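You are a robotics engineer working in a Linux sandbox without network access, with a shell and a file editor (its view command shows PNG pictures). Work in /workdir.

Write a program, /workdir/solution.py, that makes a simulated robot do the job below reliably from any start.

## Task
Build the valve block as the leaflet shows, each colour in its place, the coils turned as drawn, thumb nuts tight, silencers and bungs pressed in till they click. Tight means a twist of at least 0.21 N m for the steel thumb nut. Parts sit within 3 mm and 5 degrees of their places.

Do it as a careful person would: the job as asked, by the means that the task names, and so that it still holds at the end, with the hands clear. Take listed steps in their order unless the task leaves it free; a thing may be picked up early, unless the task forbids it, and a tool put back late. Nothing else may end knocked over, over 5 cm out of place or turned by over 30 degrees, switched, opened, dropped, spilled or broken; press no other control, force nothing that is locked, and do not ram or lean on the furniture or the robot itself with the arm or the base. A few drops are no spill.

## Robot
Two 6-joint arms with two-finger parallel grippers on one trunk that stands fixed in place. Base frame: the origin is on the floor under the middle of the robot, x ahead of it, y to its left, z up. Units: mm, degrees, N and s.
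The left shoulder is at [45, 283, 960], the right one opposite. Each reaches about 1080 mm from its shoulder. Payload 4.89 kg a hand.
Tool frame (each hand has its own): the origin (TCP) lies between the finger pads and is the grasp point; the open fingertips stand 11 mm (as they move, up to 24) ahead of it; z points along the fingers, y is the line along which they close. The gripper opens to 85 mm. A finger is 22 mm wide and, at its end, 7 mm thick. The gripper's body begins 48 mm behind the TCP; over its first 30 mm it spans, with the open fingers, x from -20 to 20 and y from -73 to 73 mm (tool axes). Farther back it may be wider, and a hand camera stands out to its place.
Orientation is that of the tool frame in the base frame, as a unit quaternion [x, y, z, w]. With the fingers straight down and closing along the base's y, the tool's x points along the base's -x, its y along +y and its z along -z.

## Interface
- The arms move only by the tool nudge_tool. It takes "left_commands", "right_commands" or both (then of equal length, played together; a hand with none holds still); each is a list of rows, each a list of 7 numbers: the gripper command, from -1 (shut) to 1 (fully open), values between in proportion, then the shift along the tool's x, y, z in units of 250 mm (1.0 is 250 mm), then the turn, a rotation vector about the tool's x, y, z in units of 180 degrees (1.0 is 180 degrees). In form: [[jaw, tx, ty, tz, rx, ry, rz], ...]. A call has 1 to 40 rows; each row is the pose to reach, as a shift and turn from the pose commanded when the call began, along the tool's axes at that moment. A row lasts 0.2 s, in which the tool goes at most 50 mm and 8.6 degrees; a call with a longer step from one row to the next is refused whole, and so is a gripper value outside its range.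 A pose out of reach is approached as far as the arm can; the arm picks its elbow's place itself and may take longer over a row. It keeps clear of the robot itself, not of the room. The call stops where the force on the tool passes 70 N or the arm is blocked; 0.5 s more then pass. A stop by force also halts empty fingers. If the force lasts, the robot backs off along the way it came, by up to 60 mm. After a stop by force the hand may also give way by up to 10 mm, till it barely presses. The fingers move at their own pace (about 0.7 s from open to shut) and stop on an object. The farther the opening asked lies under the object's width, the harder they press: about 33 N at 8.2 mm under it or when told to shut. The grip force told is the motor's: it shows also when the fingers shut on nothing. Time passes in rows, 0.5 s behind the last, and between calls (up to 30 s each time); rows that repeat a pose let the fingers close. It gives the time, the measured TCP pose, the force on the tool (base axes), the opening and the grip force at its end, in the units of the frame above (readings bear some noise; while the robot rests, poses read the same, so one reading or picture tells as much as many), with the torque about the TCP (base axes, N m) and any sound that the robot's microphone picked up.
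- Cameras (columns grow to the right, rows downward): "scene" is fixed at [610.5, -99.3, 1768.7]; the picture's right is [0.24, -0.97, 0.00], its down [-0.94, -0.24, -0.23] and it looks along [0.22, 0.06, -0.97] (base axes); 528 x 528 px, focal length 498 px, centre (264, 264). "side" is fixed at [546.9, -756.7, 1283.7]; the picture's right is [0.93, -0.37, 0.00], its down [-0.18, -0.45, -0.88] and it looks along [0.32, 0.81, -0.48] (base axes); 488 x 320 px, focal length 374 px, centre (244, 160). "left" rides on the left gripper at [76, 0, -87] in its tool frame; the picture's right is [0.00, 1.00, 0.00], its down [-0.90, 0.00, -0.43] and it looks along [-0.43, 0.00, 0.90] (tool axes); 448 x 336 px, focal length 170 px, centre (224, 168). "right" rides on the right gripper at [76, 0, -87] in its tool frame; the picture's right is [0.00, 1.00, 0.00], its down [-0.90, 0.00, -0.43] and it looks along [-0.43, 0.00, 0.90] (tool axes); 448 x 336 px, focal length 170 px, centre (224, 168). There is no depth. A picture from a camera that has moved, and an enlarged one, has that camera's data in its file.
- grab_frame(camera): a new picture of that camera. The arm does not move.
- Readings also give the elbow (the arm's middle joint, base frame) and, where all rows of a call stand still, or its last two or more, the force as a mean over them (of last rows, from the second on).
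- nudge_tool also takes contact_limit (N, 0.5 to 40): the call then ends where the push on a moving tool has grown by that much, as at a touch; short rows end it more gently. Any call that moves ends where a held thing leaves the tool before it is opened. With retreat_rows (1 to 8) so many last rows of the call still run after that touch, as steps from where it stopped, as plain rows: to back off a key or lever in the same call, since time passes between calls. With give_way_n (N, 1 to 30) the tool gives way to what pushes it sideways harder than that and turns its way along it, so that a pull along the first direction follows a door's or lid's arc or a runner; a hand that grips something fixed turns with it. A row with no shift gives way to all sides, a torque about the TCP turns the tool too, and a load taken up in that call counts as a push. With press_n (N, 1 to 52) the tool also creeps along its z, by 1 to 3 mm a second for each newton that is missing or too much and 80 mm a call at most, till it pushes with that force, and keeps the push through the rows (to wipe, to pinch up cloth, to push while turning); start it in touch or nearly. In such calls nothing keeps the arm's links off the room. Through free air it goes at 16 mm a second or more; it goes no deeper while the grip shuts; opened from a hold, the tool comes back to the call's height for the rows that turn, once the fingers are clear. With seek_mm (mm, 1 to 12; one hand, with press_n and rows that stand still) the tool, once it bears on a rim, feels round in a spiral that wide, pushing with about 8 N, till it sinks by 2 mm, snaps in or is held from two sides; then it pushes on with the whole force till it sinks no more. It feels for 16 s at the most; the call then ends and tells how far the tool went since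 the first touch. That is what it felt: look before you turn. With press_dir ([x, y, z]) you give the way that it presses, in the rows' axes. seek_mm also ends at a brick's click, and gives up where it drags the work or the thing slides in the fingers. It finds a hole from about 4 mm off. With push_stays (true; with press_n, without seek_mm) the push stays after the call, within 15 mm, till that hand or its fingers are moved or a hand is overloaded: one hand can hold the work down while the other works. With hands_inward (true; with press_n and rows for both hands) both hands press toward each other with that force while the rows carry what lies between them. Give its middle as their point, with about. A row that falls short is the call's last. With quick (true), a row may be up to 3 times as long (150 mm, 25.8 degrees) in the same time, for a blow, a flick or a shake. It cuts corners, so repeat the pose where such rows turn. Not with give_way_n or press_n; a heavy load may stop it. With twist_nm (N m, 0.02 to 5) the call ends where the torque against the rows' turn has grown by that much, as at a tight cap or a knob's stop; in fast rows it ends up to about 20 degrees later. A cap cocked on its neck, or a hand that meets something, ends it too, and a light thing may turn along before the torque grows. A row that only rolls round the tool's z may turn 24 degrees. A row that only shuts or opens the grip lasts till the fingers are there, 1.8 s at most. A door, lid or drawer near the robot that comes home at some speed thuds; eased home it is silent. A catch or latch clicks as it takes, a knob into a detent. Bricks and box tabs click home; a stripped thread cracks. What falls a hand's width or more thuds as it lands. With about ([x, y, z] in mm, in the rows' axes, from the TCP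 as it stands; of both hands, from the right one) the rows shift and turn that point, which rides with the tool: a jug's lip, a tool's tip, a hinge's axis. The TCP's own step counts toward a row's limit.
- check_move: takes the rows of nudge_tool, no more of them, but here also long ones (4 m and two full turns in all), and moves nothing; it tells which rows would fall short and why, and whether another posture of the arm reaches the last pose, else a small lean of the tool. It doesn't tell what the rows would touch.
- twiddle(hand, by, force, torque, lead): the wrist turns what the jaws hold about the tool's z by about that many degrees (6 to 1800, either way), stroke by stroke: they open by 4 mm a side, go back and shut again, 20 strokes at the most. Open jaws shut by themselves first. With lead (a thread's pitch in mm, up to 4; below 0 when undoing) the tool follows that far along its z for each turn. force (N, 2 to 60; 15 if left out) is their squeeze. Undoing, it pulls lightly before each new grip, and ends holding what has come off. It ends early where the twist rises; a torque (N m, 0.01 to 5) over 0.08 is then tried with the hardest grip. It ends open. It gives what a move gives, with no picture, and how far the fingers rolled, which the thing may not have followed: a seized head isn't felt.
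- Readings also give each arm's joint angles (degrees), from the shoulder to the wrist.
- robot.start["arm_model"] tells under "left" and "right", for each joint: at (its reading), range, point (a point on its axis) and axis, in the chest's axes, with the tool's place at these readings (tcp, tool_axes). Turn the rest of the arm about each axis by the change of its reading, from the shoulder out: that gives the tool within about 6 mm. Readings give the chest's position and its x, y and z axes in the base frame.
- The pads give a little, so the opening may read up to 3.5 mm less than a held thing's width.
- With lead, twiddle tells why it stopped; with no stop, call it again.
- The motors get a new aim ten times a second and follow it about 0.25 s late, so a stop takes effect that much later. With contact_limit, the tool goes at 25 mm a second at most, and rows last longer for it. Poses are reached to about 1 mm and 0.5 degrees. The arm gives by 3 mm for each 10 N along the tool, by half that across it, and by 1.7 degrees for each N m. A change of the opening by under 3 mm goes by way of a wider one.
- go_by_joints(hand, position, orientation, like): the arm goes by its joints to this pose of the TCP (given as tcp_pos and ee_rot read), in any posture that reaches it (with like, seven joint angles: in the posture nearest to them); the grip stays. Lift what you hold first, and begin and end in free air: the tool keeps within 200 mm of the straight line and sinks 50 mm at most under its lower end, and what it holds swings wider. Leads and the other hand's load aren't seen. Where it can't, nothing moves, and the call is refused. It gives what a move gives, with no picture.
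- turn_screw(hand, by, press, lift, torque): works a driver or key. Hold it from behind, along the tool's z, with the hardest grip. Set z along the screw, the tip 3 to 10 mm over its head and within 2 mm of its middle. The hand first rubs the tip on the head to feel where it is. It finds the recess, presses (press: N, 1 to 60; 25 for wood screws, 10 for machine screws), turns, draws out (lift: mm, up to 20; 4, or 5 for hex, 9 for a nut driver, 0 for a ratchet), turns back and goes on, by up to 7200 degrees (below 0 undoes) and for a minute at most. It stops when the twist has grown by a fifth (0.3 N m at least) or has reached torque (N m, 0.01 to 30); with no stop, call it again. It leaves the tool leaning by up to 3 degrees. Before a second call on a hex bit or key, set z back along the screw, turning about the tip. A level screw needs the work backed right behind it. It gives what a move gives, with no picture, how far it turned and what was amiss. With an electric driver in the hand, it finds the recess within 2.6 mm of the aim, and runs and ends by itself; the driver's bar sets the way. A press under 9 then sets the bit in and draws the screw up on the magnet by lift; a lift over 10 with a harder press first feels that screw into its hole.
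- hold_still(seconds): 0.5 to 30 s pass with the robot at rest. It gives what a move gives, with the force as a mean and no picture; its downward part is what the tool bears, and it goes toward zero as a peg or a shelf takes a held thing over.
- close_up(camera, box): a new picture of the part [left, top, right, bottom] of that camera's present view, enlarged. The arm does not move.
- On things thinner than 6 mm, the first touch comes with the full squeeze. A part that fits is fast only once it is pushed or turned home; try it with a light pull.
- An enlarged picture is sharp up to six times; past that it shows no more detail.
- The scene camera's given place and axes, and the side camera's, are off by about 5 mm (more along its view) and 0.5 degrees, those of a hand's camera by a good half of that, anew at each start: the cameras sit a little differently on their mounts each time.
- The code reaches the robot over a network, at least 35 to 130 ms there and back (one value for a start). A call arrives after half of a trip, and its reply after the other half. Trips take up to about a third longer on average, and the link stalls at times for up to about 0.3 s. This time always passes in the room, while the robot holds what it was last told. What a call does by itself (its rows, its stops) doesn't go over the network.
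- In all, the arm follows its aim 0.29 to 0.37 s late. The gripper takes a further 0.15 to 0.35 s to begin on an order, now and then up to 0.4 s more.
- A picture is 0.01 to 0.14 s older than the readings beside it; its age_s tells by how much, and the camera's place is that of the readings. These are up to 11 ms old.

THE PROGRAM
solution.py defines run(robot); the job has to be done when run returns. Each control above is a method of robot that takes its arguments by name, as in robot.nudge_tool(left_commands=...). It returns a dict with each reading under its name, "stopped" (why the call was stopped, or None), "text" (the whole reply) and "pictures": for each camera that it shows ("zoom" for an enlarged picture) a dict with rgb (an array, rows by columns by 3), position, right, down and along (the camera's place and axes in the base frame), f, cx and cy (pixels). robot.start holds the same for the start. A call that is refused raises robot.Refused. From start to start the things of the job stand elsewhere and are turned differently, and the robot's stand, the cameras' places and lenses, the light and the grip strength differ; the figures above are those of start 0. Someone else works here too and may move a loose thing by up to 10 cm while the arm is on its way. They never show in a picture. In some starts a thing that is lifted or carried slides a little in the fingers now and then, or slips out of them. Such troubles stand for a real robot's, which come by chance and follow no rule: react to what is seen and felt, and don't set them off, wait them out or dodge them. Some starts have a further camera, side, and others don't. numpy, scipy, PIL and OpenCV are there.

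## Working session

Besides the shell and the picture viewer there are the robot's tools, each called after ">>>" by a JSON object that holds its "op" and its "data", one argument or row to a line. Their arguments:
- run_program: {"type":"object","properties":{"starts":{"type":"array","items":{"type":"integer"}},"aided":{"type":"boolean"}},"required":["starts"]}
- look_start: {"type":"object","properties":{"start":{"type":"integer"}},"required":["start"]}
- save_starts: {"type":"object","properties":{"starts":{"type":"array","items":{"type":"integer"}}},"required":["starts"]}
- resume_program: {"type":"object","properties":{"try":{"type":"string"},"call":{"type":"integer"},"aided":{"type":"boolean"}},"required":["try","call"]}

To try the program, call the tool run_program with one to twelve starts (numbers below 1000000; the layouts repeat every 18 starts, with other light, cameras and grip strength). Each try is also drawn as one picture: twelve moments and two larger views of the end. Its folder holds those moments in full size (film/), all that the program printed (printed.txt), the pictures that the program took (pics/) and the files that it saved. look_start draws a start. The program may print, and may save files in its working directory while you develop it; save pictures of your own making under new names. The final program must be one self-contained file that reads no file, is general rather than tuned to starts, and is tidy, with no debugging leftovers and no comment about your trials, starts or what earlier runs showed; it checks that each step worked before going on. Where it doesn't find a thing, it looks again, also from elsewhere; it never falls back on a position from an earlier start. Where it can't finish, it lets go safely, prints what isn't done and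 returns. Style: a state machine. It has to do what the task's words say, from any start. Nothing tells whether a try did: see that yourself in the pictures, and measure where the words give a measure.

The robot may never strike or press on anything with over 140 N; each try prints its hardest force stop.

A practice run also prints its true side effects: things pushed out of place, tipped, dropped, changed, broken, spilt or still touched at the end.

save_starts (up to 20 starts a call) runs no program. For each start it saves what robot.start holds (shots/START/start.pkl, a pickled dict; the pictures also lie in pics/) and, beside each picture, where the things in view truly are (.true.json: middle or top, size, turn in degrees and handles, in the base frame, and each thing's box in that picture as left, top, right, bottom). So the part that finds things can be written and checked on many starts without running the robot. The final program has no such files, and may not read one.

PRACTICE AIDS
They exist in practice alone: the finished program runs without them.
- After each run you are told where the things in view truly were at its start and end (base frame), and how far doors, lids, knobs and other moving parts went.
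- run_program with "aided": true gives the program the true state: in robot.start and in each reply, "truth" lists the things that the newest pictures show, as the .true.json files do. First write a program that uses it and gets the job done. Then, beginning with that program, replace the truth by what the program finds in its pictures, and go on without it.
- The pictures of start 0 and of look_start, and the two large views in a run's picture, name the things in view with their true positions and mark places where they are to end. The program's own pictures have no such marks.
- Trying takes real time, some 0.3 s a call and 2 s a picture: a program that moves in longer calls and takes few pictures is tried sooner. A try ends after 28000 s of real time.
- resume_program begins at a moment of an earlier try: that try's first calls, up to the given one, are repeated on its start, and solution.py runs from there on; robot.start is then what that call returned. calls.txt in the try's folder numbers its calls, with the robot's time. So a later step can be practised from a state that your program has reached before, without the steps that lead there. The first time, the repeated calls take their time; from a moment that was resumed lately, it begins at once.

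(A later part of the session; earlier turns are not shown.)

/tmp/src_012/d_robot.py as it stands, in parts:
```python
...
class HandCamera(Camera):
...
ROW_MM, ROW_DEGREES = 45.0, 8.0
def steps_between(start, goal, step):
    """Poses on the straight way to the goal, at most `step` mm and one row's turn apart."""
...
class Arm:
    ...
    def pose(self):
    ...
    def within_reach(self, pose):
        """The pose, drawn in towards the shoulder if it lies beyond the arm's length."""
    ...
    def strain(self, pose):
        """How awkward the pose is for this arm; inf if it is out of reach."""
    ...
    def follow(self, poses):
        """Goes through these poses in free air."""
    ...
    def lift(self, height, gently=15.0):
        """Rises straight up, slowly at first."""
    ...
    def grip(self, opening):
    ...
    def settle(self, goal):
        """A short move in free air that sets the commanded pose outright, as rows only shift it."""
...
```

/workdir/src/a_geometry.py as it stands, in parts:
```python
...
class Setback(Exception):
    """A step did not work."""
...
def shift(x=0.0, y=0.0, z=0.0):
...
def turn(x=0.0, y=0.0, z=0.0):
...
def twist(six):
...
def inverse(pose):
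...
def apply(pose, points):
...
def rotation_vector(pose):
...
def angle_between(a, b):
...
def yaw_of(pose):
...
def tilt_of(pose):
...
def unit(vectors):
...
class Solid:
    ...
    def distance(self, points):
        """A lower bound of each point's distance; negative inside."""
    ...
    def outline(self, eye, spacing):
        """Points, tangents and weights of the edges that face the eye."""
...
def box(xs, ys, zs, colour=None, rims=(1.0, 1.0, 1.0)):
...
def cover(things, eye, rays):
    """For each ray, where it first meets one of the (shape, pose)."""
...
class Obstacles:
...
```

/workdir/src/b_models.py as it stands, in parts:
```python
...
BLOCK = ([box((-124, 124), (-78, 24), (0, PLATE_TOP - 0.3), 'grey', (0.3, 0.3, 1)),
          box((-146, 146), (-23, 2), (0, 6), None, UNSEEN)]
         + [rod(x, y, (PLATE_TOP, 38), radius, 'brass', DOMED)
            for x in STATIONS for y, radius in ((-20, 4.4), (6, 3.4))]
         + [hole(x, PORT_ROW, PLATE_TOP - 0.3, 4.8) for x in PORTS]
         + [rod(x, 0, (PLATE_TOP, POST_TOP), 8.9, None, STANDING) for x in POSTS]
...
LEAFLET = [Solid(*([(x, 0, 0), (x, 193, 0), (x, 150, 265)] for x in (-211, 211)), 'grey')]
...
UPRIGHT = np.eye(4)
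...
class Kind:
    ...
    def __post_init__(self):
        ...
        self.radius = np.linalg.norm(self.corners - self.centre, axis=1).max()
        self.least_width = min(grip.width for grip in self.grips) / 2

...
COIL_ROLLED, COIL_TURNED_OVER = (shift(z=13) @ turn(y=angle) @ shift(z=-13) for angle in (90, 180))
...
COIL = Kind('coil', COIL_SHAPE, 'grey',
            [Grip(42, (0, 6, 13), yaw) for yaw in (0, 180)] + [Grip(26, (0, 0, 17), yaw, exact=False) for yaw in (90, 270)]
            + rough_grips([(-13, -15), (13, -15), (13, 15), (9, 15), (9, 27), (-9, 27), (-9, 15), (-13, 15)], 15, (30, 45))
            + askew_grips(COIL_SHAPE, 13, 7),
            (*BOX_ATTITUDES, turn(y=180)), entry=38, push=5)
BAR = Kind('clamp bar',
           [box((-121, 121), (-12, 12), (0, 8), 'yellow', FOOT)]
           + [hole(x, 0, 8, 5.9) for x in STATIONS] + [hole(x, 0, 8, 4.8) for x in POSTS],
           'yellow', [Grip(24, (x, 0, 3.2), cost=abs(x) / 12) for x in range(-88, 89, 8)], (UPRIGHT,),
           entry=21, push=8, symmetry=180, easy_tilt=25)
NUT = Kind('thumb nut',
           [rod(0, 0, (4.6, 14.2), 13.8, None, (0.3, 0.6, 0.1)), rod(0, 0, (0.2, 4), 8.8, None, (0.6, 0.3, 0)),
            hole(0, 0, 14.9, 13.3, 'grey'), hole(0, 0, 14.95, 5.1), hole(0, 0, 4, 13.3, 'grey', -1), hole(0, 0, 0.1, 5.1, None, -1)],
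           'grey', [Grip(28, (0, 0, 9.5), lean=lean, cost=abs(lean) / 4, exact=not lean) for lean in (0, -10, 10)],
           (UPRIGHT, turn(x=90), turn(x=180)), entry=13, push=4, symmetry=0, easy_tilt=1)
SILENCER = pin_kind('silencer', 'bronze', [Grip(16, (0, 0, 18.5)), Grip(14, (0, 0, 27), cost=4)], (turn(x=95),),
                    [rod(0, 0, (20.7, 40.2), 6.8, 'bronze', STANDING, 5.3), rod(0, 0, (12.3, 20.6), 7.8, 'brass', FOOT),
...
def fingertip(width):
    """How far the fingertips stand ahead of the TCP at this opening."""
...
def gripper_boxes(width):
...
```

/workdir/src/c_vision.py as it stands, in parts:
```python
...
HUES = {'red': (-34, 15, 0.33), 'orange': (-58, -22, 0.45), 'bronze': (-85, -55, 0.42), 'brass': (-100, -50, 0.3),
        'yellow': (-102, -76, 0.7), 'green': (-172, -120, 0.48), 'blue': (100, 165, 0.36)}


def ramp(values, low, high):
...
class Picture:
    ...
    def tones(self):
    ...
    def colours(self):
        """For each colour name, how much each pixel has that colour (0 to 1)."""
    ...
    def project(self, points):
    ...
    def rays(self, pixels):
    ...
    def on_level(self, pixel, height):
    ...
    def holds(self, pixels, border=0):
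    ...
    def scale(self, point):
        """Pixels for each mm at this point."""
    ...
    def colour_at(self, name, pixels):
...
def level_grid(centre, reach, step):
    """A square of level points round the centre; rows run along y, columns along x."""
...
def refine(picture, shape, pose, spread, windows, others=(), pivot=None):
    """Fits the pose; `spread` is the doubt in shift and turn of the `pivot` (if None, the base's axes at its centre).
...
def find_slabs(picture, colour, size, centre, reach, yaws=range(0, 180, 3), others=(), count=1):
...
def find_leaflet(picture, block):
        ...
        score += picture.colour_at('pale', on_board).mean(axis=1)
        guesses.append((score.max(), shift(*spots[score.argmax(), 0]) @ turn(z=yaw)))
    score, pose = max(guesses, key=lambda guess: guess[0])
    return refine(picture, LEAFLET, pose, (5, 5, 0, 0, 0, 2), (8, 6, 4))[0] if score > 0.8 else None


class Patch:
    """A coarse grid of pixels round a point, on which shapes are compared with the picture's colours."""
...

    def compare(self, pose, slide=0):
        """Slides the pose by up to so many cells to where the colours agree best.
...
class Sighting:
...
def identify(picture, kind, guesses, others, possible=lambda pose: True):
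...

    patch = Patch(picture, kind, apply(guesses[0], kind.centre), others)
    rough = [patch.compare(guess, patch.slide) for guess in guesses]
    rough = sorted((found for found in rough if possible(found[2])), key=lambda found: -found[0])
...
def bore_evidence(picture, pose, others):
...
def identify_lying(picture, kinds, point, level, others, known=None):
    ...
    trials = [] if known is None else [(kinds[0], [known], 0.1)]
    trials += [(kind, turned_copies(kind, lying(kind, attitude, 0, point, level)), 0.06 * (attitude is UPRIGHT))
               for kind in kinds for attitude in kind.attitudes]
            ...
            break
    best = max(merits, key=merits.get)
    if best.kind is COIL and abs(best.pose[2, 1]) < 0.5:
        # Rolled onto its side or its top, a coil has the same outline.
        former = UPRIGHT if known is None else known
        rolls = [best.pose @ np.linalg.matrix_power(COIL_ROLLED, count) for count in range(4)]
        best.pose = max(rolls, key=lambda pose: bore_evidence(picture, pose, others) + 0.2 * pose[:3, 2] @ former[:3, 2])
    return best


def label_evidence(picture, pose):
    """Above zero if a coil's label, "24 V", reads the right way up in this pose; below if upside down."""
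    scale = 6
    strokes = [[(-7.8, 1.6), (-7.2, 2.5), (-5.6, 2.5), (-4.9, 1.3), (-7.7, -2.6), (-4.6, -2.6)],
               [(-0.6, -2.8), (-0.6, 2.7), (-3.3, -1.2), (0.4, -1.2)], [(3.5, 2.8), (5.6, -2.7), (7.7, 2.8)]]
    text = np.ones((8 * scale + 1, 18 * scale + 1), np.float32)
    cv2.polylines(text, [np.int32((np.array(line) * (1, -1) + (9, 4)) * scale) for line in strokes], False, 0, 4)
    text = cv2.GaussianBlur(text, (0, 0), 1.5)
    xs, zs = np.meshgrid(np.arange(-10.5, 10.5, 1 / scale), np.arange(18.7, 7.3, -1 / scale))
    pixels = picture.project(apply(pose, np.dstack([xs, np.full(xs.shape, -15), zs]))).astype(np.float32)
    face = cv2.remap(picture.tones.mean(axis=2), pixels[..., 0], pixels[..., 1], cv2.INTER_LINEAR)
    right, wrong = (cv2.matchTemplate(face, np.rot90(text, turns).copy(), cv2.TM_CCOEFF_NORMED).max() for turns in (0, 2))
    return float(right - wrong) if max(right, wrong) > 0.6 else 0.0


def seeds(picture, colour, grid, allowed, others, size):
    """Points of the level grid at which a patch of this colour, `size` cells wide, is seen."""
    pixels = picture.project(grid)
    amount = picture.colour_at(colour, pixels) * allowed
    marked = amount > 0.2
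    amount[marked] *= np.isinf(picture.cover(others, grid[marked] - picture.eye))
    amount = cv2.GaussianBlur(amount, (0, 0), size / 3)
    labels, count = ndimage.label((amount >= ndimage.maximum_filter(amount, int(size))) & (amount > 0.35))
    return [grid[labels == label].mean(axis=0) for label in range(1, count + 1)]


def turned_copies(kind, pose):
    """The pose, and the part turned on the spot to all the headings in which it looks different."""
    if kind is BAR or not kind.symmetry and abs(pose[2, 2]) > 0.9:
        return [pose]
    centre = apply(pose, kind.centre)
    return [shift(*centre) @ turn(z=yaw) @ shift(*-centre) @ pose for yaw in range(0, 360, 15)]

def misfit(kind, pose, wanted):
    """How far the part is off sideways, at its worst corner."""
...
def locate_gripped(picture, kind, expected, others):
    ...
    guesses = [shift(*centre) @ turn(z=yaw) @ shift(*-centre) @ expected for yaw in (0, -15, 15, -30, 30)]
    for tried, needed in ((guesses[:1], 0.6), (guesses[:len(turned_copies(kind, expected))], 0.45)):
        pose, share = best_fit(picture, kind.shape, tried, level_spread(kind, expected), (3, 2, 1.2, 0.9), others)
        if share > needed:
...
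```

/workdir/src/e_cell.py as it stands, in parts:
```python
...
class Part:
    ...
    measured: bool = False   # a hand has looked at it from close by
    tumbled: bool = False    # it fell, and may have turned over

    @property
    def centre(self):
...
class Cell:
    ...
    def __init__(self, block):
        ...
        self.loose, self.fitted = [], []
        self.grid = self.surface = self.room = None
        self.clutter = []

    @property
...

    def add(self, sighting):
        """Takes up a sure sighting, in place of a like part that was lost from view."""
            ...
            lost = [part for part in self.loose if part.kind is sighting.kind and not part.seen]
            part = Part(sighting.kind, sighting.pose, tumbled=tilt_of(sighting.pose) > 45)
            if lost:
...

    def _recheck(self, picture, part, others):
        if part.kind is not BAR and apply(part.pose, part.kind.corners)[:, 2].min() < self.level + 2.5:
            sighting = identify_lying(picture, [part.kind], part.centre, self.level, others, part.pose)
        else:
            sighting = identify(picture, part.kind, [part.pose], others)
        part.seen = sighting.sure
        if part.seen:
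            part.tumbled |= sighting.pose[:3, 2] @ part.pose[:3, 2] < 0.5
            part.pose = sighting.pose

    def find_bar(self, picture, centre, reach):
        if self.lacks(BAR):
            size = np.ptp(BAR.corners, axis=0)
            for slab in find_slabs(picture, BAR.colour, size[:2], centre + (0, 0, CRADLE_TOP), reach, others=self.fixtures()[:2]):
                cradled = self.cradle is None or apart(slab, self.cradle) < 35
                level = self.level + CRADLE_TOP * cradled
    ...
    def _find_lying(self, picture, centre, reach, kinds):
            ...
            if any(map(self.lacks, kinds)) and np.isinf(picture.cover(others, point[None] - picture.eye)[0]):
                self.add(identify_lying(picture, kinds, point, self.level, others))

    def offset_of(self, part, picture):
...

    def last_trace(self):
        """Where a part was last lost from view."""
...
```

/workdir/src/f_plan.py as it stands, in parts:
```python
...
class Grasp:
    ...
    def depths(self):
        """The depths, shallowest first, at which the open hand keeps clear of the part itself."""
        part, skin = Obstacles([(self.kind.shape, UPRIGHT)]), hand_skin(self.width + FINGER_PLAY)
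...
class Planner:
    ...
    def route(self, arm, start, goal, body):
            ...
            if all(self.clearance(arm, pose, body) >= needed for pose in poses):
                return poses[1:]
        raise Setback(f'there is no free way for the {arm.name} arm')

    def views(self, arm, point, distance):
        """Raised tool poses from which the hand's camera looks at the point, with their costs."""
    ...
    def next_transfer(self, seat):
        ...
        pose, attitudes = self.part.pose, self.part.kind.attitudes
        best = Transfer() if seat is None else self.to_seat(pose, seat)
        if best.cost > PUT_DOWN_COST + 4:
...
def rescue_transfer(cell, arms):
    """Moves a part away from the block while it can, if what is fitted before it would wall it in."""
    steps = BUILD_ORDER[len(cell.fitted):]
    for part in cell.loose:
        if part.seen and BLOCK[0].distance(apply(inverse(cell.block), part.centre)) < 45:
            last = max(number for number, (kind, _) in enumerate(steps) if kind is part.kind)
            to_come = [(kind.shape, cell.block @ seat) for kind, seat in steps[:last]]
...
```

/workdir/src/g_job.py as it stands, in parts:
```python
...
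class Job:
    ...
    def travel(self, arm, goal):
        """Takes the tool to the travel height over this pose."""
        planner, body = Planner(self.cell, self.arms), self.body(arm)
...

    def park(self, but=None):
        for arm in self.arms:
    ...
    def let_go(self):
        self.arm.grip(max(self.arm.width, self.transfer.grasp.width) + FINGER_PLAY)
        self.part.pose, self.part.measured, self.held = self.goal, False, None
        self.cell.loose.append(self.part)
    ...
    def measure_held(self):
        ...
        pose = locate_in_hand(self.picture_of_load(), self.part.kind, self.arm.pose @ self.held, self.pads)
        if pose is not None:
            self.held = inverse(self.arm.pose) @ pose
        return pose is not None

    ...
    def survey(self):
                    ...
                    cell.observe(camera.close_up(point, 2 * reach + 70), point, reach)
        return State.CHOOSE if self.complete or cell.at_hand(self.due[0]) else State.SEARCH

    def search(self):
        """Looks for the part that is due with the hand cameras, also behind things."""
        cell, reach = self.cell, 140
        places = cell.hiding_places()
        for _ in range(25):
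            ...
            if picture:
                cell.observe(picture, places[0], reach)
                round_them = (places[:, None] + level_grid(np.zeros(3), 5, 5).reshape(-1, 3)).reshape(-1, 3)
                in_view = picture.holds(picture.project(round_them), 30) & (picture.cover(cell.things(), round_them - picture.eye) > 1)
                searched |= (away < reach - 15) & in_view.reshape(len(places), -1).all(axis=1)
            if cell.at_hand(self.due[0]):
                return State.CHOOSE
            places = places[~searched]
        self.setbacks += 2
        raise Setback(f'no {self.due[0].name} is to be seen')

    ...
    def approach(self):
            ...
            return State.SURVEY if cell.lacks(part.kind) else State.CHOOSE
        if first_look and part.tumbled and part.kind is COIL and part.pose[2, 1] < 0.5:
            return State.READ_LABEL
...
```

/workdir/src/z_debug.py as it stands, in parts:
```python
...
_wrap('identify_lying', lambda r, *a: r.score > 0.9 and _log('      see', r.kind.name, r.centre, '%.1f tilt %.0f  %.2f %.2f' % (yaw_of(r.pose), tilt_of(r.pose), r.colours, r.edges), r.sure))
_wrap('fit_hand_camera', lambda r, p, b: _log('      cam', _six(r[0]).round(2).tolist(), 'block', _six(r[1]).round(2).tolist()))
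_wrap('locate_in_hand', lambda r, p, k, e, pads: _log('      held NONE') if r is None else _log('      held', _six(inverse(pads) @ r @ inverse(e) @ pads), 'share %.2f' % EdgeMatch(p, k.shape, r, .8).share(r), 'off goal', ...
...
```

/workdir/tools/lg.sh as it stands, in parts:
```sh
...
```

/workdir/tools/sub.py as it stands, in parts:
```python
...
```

View /tmp/a.png

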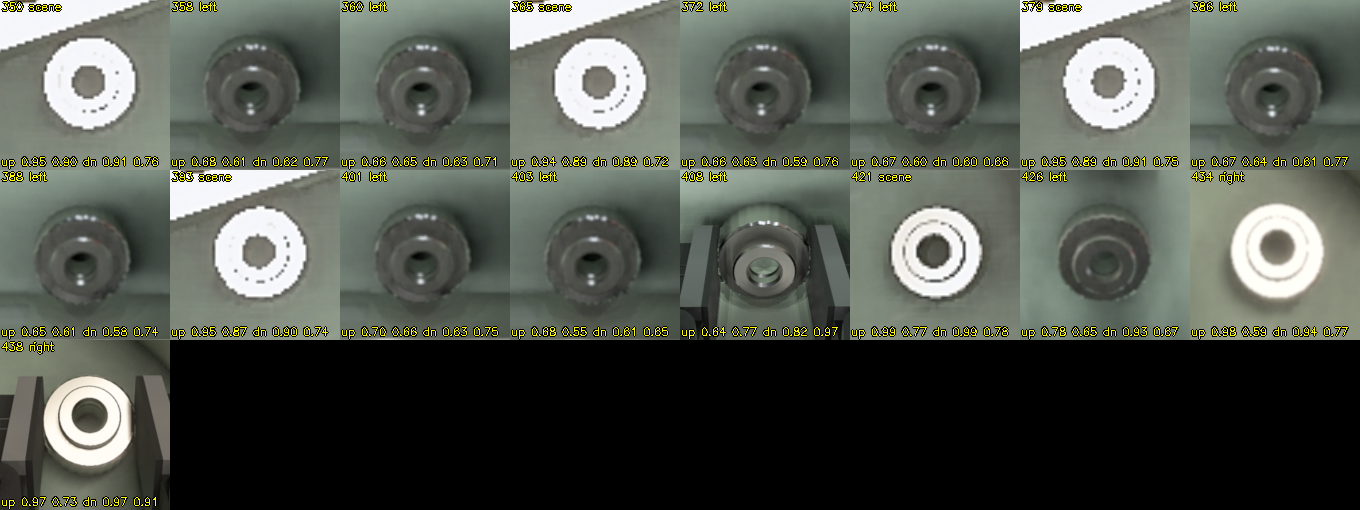

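```bash
cd /workdir; tools/lg.sh 013_start64 186 190 170; cat > /tmp/v.py <<'E'
exec(open('/workdir/tools/common.py').read())
ims=[]
for run,ns in (('013_start64',(169,187)),('013_start55',(208,226,233,293,300,438))):
  for p in stream(run):
    if p['n'] in ns:
        j,pic=picof(p); pose=j.part.pose if j.held is None else j.arm.pose@j.held
        im=u8(pic,.6); 
        draw(im,pic,[box(*gripper_boxes(j.arm.width)[i]) for i in (0,)],j.arm.pose)
        ims.append(label(crop(pic,im,apply(pose,j.part.kind.centre),30,300),str(p['n'])))
    if p['n']>max(ns): break
sheet(ims,4)
E
python /tmp/v.py
```

```text
 #186 nudge r 1 t375 [445.6,-77.0,767.1] F [0.3,-0.5,0.4] w 13.7 
 #187 pic right
 truth [462.0,-97.0,747.0] 42.0 89 [739.0,756.0]
 gripped [ 0. 0.5 0.1 -0. 0. 0. ] share 0.63
== CARRY #187 t375 real 516
 #188 nudge r 7 t377 [444.6,-77.7,898.4] F [0.3,-1.1,0.1] w 0.0 
 #189 nudge r 8 t378 [444.6,-77.6,898.5] F [-0.2,-0.2,0.2] w 0.0 ['stopped in row 2 (right hand): the held thing left the tool; the commanded pose is now the measured one
```

View /tmp/a.png

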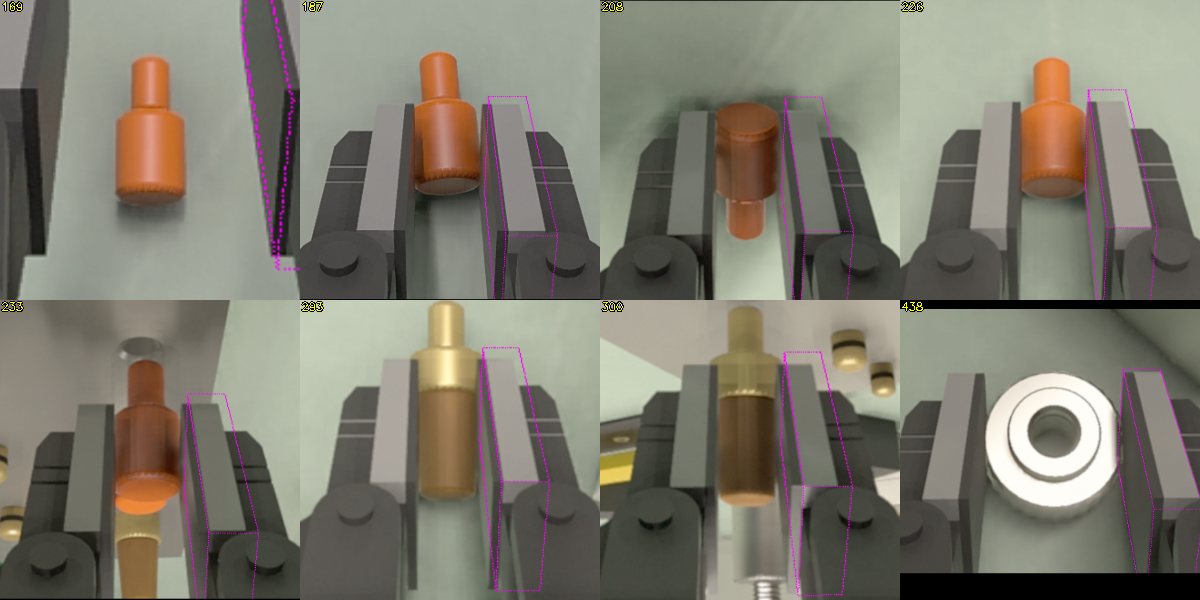

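```bash
cd /workdir; cat > /tmp/v.py <<'E'
exec(open('/workdir/tools/common.py').read())
rows=[]
for run in ('012_start43','013_start55'):
  for p in stream(run):
    if p['n']>480: break
    if p['cam'] in('left','right') and p['state'] in('GRASP','CARRY'):
        j,pic=picof(p); w=j.arm.width
        if w>60 or w<5: continue
        out=[]
        for side in(1,-1):
            zs=np.arange(16,30,.1); pts=np.array([[(11,side*(w/2+y),z) for z in zs] for y in (2.5,3.5,4.5,5.5)])
            u=pic.project(apply(j.arm.pose,pts)).astype(np.float32)
            pr=cv2.remap(pic.tones.mean(2),u[...,0],u[...,1],1).mean(0); g=np.abs(pr[4:]-pr[:-4]); out.append(zs[2+g.argmax()])
        rows.append((run[-2:],p['cam'],p['state'],round(w/2)*2,np.mean(out)-fingertip(w)))
import collections
d=collections.defaultdict(list)
for r in rows: d[r[0],r[1],r[3]].append('%s%.1f'%(r[2][0],r[4]))
for k in sorted(d): print(k,*d[k])
E
python /tmp/v.py
```

```text
('43', 'left', 14) G-1.8 C-4.7 G-0.9 C-4.3
('43', 'left', 16) G-1.9 C-4.8 G-4.7 C-4.8
('43', 'left', 24) G-4.7 C-2.5
('43', 'left', 26) G-2.7 C-4.9
('43', 'left', 28) G-1.6 C-4.9 G-1.8 C-4.9 G-4.4 C-4.1
('43', 'left', 42) G0.3 C-4.5 G-3.6 C-4.6 G-4.0 C-5.0 G-4.1 C-3.5 G-4.2 C-4.3
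('43', 'left', 50) G-3.8 C-4.5 G-3.9 C-4.5 G-2.8 C-2.3 G1.7 C-4.7
('43', 'right', 50) G5.6 C-4.6
('55', 'left', 14) G0.9 G-2.5 C-4.2 G1.5 C-5.8 G-2.9
('55', 'left', 16) G-4.5 G-5.2 C-4.6 G-4.8 C-5.6
('55', 'left', 28) G-3.9 G-4.5 G-5.2
('55', 'right', 12) G-4.4 G-3.8 C-4.9
('55', 'right', 14) G-2.1 C-2.2 G-4.2 C-2.8
('55', 'right', 28) G-0.9 C-2.4 G-1.2 C-3.0 G-0.1 C-1.7
```

```bash
cd /workdir; cat > /tmp/v.py <<'E'
exec(open('/workdir/tools/common.py').read())
import collections
d=collections.defaultdict(list); ims=[]
for run in ('012_start43',):
  for p in stream(run):
    if p['cam'] in('left',) and p['state'] in('GRASP','CARRY','INSERT','APPROACH','CALIBRATE'):
        j,pic=picof(p); m=inverse(j.arms[0].pose)@pic.stated
        d[p['state']].append(np.r_[m[:3,3],rotation_vector(inverse(HandCamera.MOUNT)@m)])
        if p['n']>438 and p['state']!='APPROACH':
            im=u8(pic,.6)
            for i in (0,4): draw(im,pic,[box(*gripper_boxes(j.arm.width)[i])],j.arm.pose)
            ims.append(label(crop(pic,im,apply(j.arm.pose,(11,0,15)),20,260),'%d %s'%(p['n'],p['state'])))
for k in d: print(k,np.mean(d[k],0),np.std(d[k],0))
print(j.arms[0].camera.correction[:3,3],rotation_vector(j.arms[0].camera.correction))
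sheet(ims,6)
E
python /tmp/v.py
```

```text
CALIBRATE [ 76.51   0.09 -87.24  -0.01  -0.05   0.06] [0.59 0.4  0.16 0.12 0.06 0.06]
APPROACH [ 76.1    0.19 -87.17   0.03  -0.05   0.04] [0.44 0.45 0.28 0.05 0.05 0.05]
GRASP [ 76.05   0.17 -87.19   0.04  -0.06   0.05] [0.46 0.49 0.19 0.07 0.05 0.06]
CARRY [ 75.69   0.07 -87.23   0.06  -0.08   0.06] [0.21 0.48 0.18 0.04 0.07 0.06]
INSERT [ 75.73  -0.01 -87.19   0.07  -0.07   0.06] [0.19 0.36 0.15 0.06 0.06 0.05]
[ 0.02 -0.06  1.35] [ 0.31 -0.13 -0.37]
```

View /tmp/a.png

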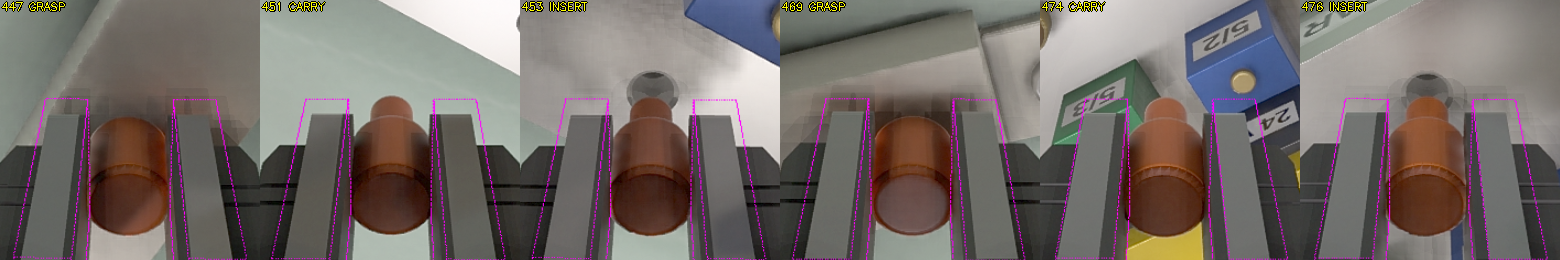

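```bash
cd /workdir; tools/lg.sh 013_start55 797 812 170 | grep -E "thumb nut|TOUCH" | grep -v False | tail -8; cat > /tmp/v.py <<'E'
exec(open('/workdir/tools/common.py').read())
ims=[]
for p in stream('013_start55'):
    if 800<p['n']<=810:
        j,pic=picof(p); im=u8(pic,.7)
        for s,q in j.cell.clutter: draw(im,pic,s,q)
        ims.append(label(crop(pic,im,np.array([807,-549,748.]),70,300),str(p['n'])))
    if p['n']>810: break
sheet(ims,len(ims))
for r in sorted(glob.glob('runs/01[23]_*')):
    for s,c,b in stream(r[5:],'states.pkl'):
        if s=='CHOOSE':
            j=_restore(b,None); print(r,[(apply(inverse(j.cell.block),q[:3,3])[:2].round().tolist(),np.ptp(s[0].corners,axis=0)[:2].round().tolist()) for s,q in j.cell.clutter]); break
E
python /tmp/v.py
```

```text
 see thumb nut [ 807.2 -536.4 740. ] 0.0 tilt 0 0.69 0.67 True
 see thumb nut [ 807.2 -536.4 740. ] 0.0 tilt 0 0.69 0.67 True
== APPROACH #805 t2072 real 3275 thumb nut right w28 tilt 0/0 cost 10.3 [ 807.2 -536.4 740. ] [ 670. -161.1 740. ] [-0. 0. 26.3]
 see thumb nut [ 807. -548.7 740. ] 0.0 tilt 0 0.73 0.68 True
 see thumb nut [ 807. -548.7 740. ] 0.0 tilt 0 0.73 0.68 True
== GRASP #810 t2082 real 3294 thumb nut right w28 tilt 0/0 cost 8.8 [ 807. -548.7 740. ] [ 670. -161.1 740. ] [-0. 0. 26.3]
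 #812 nudge r 20 t2093 [806.7,-549.7,805.7] F [-0.1,-0.4,0.4] w 36.9 CL ["stopped in row 8 (right hand): TOUCH
>>> GRASP: the hand touched something on its way down to the thumb nut
runs/012_start30 [([516.0, -106.0], [88.0, 134.0]), ([564.0, 48.0], [201.0, 115.0])]
runs/012_start32 [([554.0, 51.0], [200.0, 93.0]), ([593.0, 288.0], [195.0, 96.0])]
runs/012_start38 [([502.0, -108.0], [105.0, 85.0])]
runs/012_start39 []
runs/012_start41 []
runs/012_start43 [([503.0, -104.0], [90.0, 105.0])]
runs/012_start47 [([649.0, 338.0], [185.0, 170.0]), ([595.0, 58.0], [220.0, 185.0]), ([565.0, -104.0], [230.0, 90.0])]
runs/012_start53 [([592.0, -106.0], [88.0, 286.0]), ([581.0, 58.0], [191.0, 187.0])]
runs/013_start55 [([626.0, 281.0], [65.0, 110.0]), ([555.0, 59.0], [130.0, 190.0]), ([525.0, -106.0], [150.0, 90.0])]
runs/013_start60 [([610.0, 329.0], [170.0, 90.0]), ([552.0, 52.0], [94.0, 201.0]), ([500.0, -101.0], [100.0, 90.0])]
runs/013_start62 [([612.0, -104.0], [325.0, 85.0]), ([595.0, 56.0], [210.0, 185.0])]
runs/013_start64 [([486.0, -104.0], [88.0, 74.0])]
```

View /tmp/a.png

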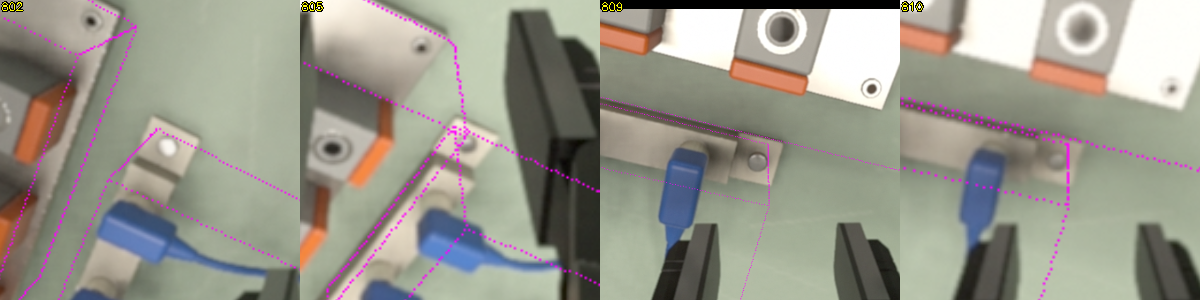

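```bash
cd /workdir; cat > /tmp/e.py <<'EOF'
exec(open('tools/sub.py').read())
sub(B,"(turn(x=95),)","(turn(x=97),)")
# --- vision
between(C,"class Patch:","    def compare(",'''def look_alikes(things, colour):
    """Those solids of the things that could be taken for this colour."""
    kin = KIN_COLOURS.get(colour, (colour,))
    return [([solid for solid in shape if colour == 'grey' or shape is LEAFLET or solid.colour in kin], pose) for shape, pose in things]


class Patch:
    """A coarse grid of pixels round a point, on which shapes are compared with the picture's colours.

    The part is told from its background by the colour `key`.
    """

    def __init__(self, picture, kind, point, others, key):
        self.picture, self.kind = picture, kind
        radius = kind.radius
        cell = max(0.9, radius / 45, min(radius / 22, 1.6))
        self.step = cell * picture.scale(point)
        self.slide = int(12 / cell)
        line = np.arange(-int(1.2 * radius / cell) - self.slide - 3, int(1.2 * radius / cell) + self.slide + 4)
        self.grid = np.dstack(np.meshgrid(line, line)) * self.step + picture.project(point)
        self.rays = picture.rays(self.grid).reshape(-1, 3)
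        hidden, alike = (picture.cover(things, self.rays).reshape(self.grid.shape[:2]) for things in (others, look_alikes(others, key)))
        self.shown = picture.holds(self.grid) & (hidden > picture.focal / picture.scale(point))
        plain = self.shown & np.isinf(alike)
        self.evidence = {solid.colour: (2 * picture.colour_at(solid.colour, self.grid) - 1) * (plain if key == 'grey' else self.shown)
                         for solid in kind.shape if solid.colour}
        self.spill = picture.colour_at(key, self.grid) * plain

''')
sub(C,"""'blue': (100, 165, 0.36)}
""","""'blue': (100, 165, 0.36)}
KIN_COLOURS = {'red': ('red', 'orange'), 'bronze': ('bronze', 'brass', 'yellow'), 'dark': ('dark', None)}
""")
sub(C,"apply(guesses[0], kind.centre), others)\n","apply(guesses[0], kind.centre), others, kind.colour)\n")
sub(C,"""    best = max(merits, key=merits.get)
    if best.kind is COIL and abs(best.pose[2, 1]) < 0.5:
        # Rolled onto its side or its top, a coil has the same outline.
        former = UPRIGHT if known is None else known
        rolls = [best.pose @ np.linalg.matrix_power(COIL_ROLLED, count) for count in range(4)]
        best.pose = max(rolls, key=lambda pose: bore_evidence(picture, pose, others) + 0.2 * pose[:3, 2] @ former[:3, 2])
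    return best
""",'''    best = max(merits, key=merits.get)
    if best.kind is COIL and abs(best.pose[2, 1]) < 0.5:
        # Rolled onto its side or its top, a coil has the same outline.
        former = UPRIGHT if known is None else known
        rolls = [best.pose @ np.linalg.matrix_power(COIL_ROLLED, count) for count in range(4)]
        best.pose = max(rolls, key=lambda pose: bore_evidence(picture, pose, others) + 0.2 * pose[:3, 2] @ former[:3, 2])
    return best


def identify_perched(picture, kind, guesses, level, others, jolts=(10, 7, 4, 2.5)):
    """The pose of a part that lies at any angle on or against other things.

    The guesses that match best are jolted again and again, by so many mm at the part's far ends.
    """
    def jolted(pose, size):
        return pose @ shift(*kind.centre) @ twist(size * random.normal(size=6) * levers) @ shift(*-kind.centre)

    def resting(pose):
        """The pose, moved along the line of sight to where the part just bears on something."""
        along = unit(apply(pose, kind.centre) - picture.eye)
        for _ in range(8):
            pose = shift(*along * (obstacles.clearance(apply(pose, bulk), 20) + 0.5)) @ pose
        return pose

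    random, obstacles = np.random.default_rng(0), Obstacles(others, level)
    bulk = np.vstack([np.linspace(solid.corners[:, None], solid.corners[::len(solid.corners) // 8], 7).reshape(-1, 3)
                      for solid in kind.shape[:2]])
    half = np.ptp(kind.corners, axis=0) / 2
    levers = np.r_[0.5, 0.5, 0.5, np.degrees((half @ half - half ** 2) ** -0.5)]
    patch = Patch(picture, kind, apply(guesses[0], kind.centre), others, kind.key)
    for size in (*jolts, 0):
        ranked = sorted((patch.compare(guess, patch.slide) for guess in guesses), key=lambda found: -found[0] - found[1])
        leaders = []
        for _, _, pose in ranked:
            if len(leaders) < 8 and all(turned_apart(kind, pose, other) > 2 * size + 3 for other in leaders):
                leaders.append(resting(pose))
        guesses = leaders + [jolted(pose, size) for pose in leaders for _ in range(20)]
    sightings = []
    for pose in leaders + [jolted(pose, 2) for pose in leaders]:
        for windows in ((4, 3, 2), (1.5, 1.2, 1)):
            pose, edges = refine(picture, kind.shape, resting(pose), 3 * levers, windows, others, pose @ shift(*kind.centre))
        sightings.append(Sighting(kind, pose, patch.compare(pose)[1], edges))
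    return max(sightings, key=lambda sighting: sighting.score)
''')
sub(C,"0.06 * (attitude is UPRIGHT))","0.06 * (attitude is UPRIGHT and known is None))")
sub(C,"def misfit(kind",'''def turned_apart(kind, a, b):
    """The angle between two poses of a part; for a round part, between its axes."""
    return angle_between(a, b) if kind.symmetry else tilt_of(inverse(a) @ b)


def misfit(kind''')
sub(C,'''    for tried, needed in ((guesses[:1], 0.6), (guesses[:len(turned_copies(kind, expected))], 0.45)):
''','''    first = [expected, expected @ NUT_TURNED_OVER] if kind is NUT else [expected]
    for tried, needed in ((first, 0.6), (guesses[:len(turned_copies(kind, expected))], 0.45)):
''')
sub(B,"SILENCER = pin_kind","NUT_TURNED_OVER = shift(z=15) @ turn(x=180)\nSILENCER = pin_kind")
sub(B,"        self.least_width = ","        self.key = self.shape[0].colour or self.colour\n        self.least_width = ")
# --- cell
sub(E_,"""    tumbled: bool = False    # it fell, and may have turned over
""","""    tumbled: bool = False    # it fell, and may have turned over
    perched: bool = False    # it lies on or against something
""")
sub(E_,"self.grid = self.surface = self.room = None","self.grid = self.surface = self.charted = self.room = None")
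sub(E_,"    def add(self, sighting):","    def add(self, sighting, perched=False):")
sub(E_,"tumbled=tilt_of(sighting.pose) > 45)","tumbled=perched or tilt_of(sighting.pose) > 45, perched=perched)")
between(E_,"    def _recheck(","    def find_bar",'''    def _recheck(self, picture, part, others):
        kind = part.kind
        if part.perched:
            sighting = identify_perched(picture, kind, [part.pose], self.level, others, (4, 2))
        elif kind is not BAR and apply(part.pose, kind.corners)[:, 2].min() < self.level + 2.5:
            sighting = identify_lying(picture, [kind], part.centre, self.level, others, part.pose)
        else:
            sighting = identify(picture, kind, [part.pose], others)
        in_place = np.linalg.norm(sighting.centre - part.centre) < 5
        part.seen = sighting.sure or part.seen and in_place and sighting.edges > 0.55
        if part.seen and not (in_place and part.measured and np.linalg.norm(picture.eye - part.centre) > 400):
            part.tumbled |= sighting.pose[:3, 2] @ part.pose[:3, 2] < 0.5
            part.pose = sighting.pose

''')
sub(E_,"""                self.add(identify_lying(picture, kinds, point, self.level, others))
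""",'''                sighting = identify_lying(picture, kinds, point, self.level, others)
                if sighting.score > 1.6 or self.look_up(self.charted, point):
                    self.add(sighting)

    def find_perched(self, picture, centre, reach, kind):
        """Looks for a part that has come to rest on or against something."""
        step, others = 2.0, self.things()
        thickness = np.ptp(kind.shape[0].corners, axis=0).min()
        grid = level_grid(centre, reach, step)
        if kind is BAR:
            marks = find_slabs(picture, kind.key, np.ptp(kind.corners, axis=0)[:2], centre, reach + kind.radius, others=self.fixtures()[1:2])
        else:
            points = seeds(picture, kind.key, grid, self.look_up(self.charted, grid), look_alikes(others, kind.key), thickness / step)
            marks = [shift(*point) for point in sorted(points, key=lambda point: np.linalg.norm(point - centre))]
        for mark in marks[:4]:
            ray = picture.on_level(picture.project(mark[:3, 3]), self.level) - picture.eye
            point = picture.eye + ray * min(1, cover(others, picture.eye, ray[None])[0]) - unit(ray) * thickness * 0.7
            guesses = [guess for attitude in kind.attitudes for guess in
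                       turned_copies(kind, shift(*point) @ turn(z=yaw_of(mark)) @ attitude @ shift(*-kind.centre))]
            sighting = identify_perched(picture, kind, guesses, self.level, others)
            if sighting.edges > 0.65:
                self.add(sighting, perched=True)
''')
sub(E_,"""        self.clutter = []
        for label""","""        self.clutter, self.charted = [], top.copy()
        for label""")
sub(E_,"""turn(z=yaw)))

    def look_up""","""turn(z=yaw)))
                self.charted &= lump.distance(apply(inverse(self.clutter[-1][1]), self.grid)) > 20

    def look_up""")
# --- plan
sub(F,"        best = Transfer() if seat is None else self.to_seat(pose, seat)","        best = Transfer() if seat is None or self.part.perched else self.to_seat(pose, seat)")
sub(F,"    def views(self",'''    def lowered(self, arm, way, body):
        """A raised way in short steps and as low as it can go, for a load that would roll far if it fell."""
        def free(pose, margin):
            return arm.strain(pose) < np.inf and self.clearance(arm, pose, body) > margin

        way = way[:1] + [pose for ends in zip(way, way[1:]) for pose in steps_between(*ends, 22)]
        aside = unit(np.cross(way[-1][:3, 3] - way[0][:3, 3], (0, 0, 1)))
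        options = []
        for bulge in (0, -60, 60, -120, 120):
            poses = [shift(*aside * bulge * np.sin(phase)) @ pose for phase, pose in zip(np.linspace(0, np.pi, len(way)), way)]
            if not bulge or all(free(pose, 15) and self.cell.inland(pose) > 90 for pose in poses[1:-1]):
                sinks = [max(itertools.takewhile(lambda sink: free(shift(z=-sink) @ pose, 22), range(10, 101, 10)), default=0)
                         for pose in poses]
                sinks = ndimage.grey_erosion(sinks, structure=[-60, -30, 0, 0, 0, -30, -60], mode='nearest')
                options.append((abs(bulge) / 10 - sinks.mean(), [shift(z=-sink) @ pose for sink, pose in zip(sinks, poses)]))
        poses = min(options, key=lambda option: option[0])[1]
        return poses[:1] + [pose for ends in zip(poses, poses[1:]) for pose in steps_between(*ends, 30)]

    def views(self''')
sub(F,"                return poses[1:]\n","                return poses\n")
sub(E_,"    def last_trace(self):",'''    def inland(self, pose):
        """How far this is from the bench's edge."""
        return self.look_up(ndimage.distance_transform_edt(self.surface), pose[:3, 3]) * self.MAP_STEP

    def last_trace(self):''')
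between(F,'''        """The depths, shallowest first''',"\n\n\n@lru",'''        """The depths, shallowest first, at which the pads have a hold and the open hand keeps clear of the part itself."""
        part, skin, least = Obstacles([(self.kind.shape, UPRIGHT)]), hand_skin(self.width + FINGER_PLAY), DEPTHS[0]
        if not self.kind.symmetry:
            ends = self.kind.shape[0].corners[[0, -1]] * (0, 0, 1)
            axis = apply(inverse(self.frame), np.linspace(*ends, 20))
            least = axis[np.abs(axis[:, 0] - self.aside) < 9, 2].min(initial=np.inf) + 3
        return list(itertools.takewhile(lambda depth: part.clearance(apply(self.tool(depth), skin), 2.5) >= 2.5,
                                        (depth for depth in DEPTHS if depth >= least)))''')
# --- job
between(G,'''        """Takes the tool to the travel height over this pose."""''',"    def park",'''        """Takes the tool to a safe height over this pose."""
        planner, body = Planner(self.cell, self.arms), self.body(arm)
        way = planner.route(arm, *(arm.within_reach(planner.raised(end, body)) for end in (arm.aim, goal)), body)
        if arm is self.arm and self.held is not None and not self.part.kind.symmetry:
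            way = planner.lowered(arm, way, body)
        rise = way[0][2, 3] - arm.aim[2, 3]
        if rise > 1:
            arm.lift(rise)
        arm.follow(steps_between(arm.aim, way[1], ROW_MM) + way[2:])
        arm.settle(way[-1])

''')
sub(G,"""                cell.observe(picture, places[0], reach)
""","""                cell.observe(picture, places[0], reach)
                if cell.lacks(kind):
                    cell.find_perched(picture, places[0], reach, kind)
""")
sub(G,"        cell, reach = self.cell, 140\n","        cell, kind, reach = self.cell, self.due[0], 140\n")
sub(G,"""            if cell.at_hand(self.due[0]):
                return State.CHOOSE
            places""","""            if not cell.lacks(kind):
                break
            places""")
sub(G,"""        self.setbacks += 2
        raise Setback(f'no {self.due[0].name} is to be seen')""","""        if cell.at_hand(kind):
            return State.CHOOSE
        self.setbacks += 2
        raise Setback(f'no {kind.name} is to be seen')""")
sub(G,"return State.CHOOSE if self.complete or cell.at_hand(self.due[0]) else State.SEARCH","return State.CHOOSE if self.complete or not cell.lacks(self.due[0]) else State.SEARCH")
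sub(G,"""        if pose is not None:
            self.held = inverse(arm.pose) @ pose
        elif self.setbacks < 2:""","""        if pose is not None and tilt_of(inverse(pose) @ transfer.source) > 90:
            part.pose, self.held = pose, None
            arm.grip(transfer.grasp.width + FINGER_PLAY)
            arm.lift(50)
            return State.CHOOSE
        if pose is not None:
            self.held = inverse(arm.pose) @ pose
        elif self.setbacks < 2 and not part.perched:""")
sub(G,"self.part.pose, self.part.measured, self.held = self.goal, False, None","self.part.pose, self.part.measured, self.part.perched, self.held = self.goal, False, False, None")
sub(G,"if first_look and part.tumbled and part.kind is COIL and","if first_look and part.tumbled and not part.perched and part.kind is COIL and")
sub(F,"""        if part.seen and BLOCK[0].distance(apply(inverse(cell.block), part.centre)) < 45:
""","""        if part.seen and part.perched:
            now = Planner(cell, arms, part).next_transfer(None)
            if now.arm:
                return now
        elif part.seen and BLOCK[0].distance(apply(inverse(cell.block), part.centre)) < 45:
""")
sub(F,'"""Moves a part away from the block while it can, if what is fitted before it would wall it in."""','"""Takes a part off the block, or away from it if what is fitted before it would wall it in."""')
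sub(Z,"_wrap('fit_hand","""_wrap('identify_perched', lambda r, *a: _log('      perched', r.kind.name, r.centre, '%.1f tilt %.0f  %.2f %.2f' % (yaw_of(r.pose), tilt_of(r.pose), r.colours, r.edges), r.sure))
_wrap('fit_hand""")
EOF
python /tmp/e.py; cat > /tmp/v.py <<'E'
exec(open('/workdir/tools/common.py').read())
Part.perched=False; Grasp.aside=0
for run in ('012_start41','012_start32'):
  for s,c,b in stream(run,'states.pkl'):
    if s=='CARRY':
        j=_restore(b,None)
        if j.part.kind.symmetry: continue
        arm=j.arm; P=Planner(j.cell,j.arms); body=j.body(arm); goal=j.goal@inverse(j.held); t0=time.time()
        way=P.route(arm,*(arm.within_reach(P.raised(e,body)) for e in (arm.aim,goal)),body); w=P.lowered(arm,way,body)
        q=np.array([apply(inverse(j.cell.block),(p@j.held)[:3,3]) for p in w]).round().astype(int)
        print(j.part.kind.name,len(way),len(w),'%.1fs'%(time.time()-t0),*q[np.linspace(0,len(q)-1,7).astype(int)].tolist())
E
python /tmp/v.py
```

```text
thumb nut 16 36 0.6s [297, 34, 38] [235, -7, 28] [184, -39, 88] [124, -71, 103] [47, -101, 58] [-34, -122, 43] [-114, -140, 28]
thumb nut 8 15 0.2s [-115, -140, 28] [-165, -117, 28] [-205, -94, 28] [-226, -63, 73] [-213, -43, 103] [-180, -25, 123] [-106, 0, 128]
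thumb nut 18 21 0.4s [432, 49, 28] [379, 18, 28] [324, -6, 28] [247, -21, 28] [207, -19, 68] [177, -15, 113] [106, 0, 128]
silencer 11 21 0.5s [-273, 112, 47] [-275, 48, 37] [-270, -8, 27] [-244, -59, 27] [-208, -76, 27] [-157, -75, 57] [-78, -60, 87]
silencer 17 33 0.6s [-319, 112, 46] [-274, 46, 26] [-225, -12, 26] [-156, -60, 76] [-89, -76, 86] [-15, -74, 56] [78, -60, 86]
bung 9 19 0.3s [-227, 111, 47] [-227, 45, 37] [-221, -13, 37] [-195, -60, 47] [-145, -78, 57] [-101, -75, 87] [-26, -60, 87]
bung 11 21 0.4s [-181, 112, 47] [-180, 48, 67] [-173, -9, 77] [-145, -60, 57] [-106, -77, 87] [-54, -76, 87] [26, -60, 87]
thumb nut 9 21 0.7s [69, 72, 68] [29, 107, 38] [-26, 145, 28] [-77, 144, 28] [-92, 118, 58] [-98, 89, 103] [-106, 0, 128]
thumb nut 19 38 1.7s [334, -94, 28] [230, -116, 28] [126, -137, 28] [27, -144, 28] [-67, -132, 48] [-155, -104, 58] [-234, -71, 28]
thumb nut 11 26 0.8s [-233, -70, 28] [-168, -108, 43] [-112, -131, 43] [-50, -133, 28] [0, -112, 58] [39, -78, 103] [106, 0, 128]
silencer 21 21 0.9s [-273, 114, 46] [-274, 51, 46] [-269, -5, 26] [-243, -56, 26] [-206, -74, 26] [-156, -74, 56] [-78, -60, 86]
silencer 15 29 0.9s [-318, 114, 46] [-276, 55, 46] [-220, -11, 46] [-154, -56, 56] [-93, -73, 86] [-9, -72, 56] [78, -60, 86]
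bung 13 20 0.9s [-227, 115, 47] [-234, 53, 47] [-234, 1, 27] [-219, -35, 37] [-187, -49, 67] [-131, -52, 87] [-26, -60, 87]
bung 19 21 0.8s [-181, 114, 47] [-179, 54, 37] [-174, 1, 37] [-154, -47, 67] [-116, -72, 87] [-62, -76, 87] [26, -60, 87]
```

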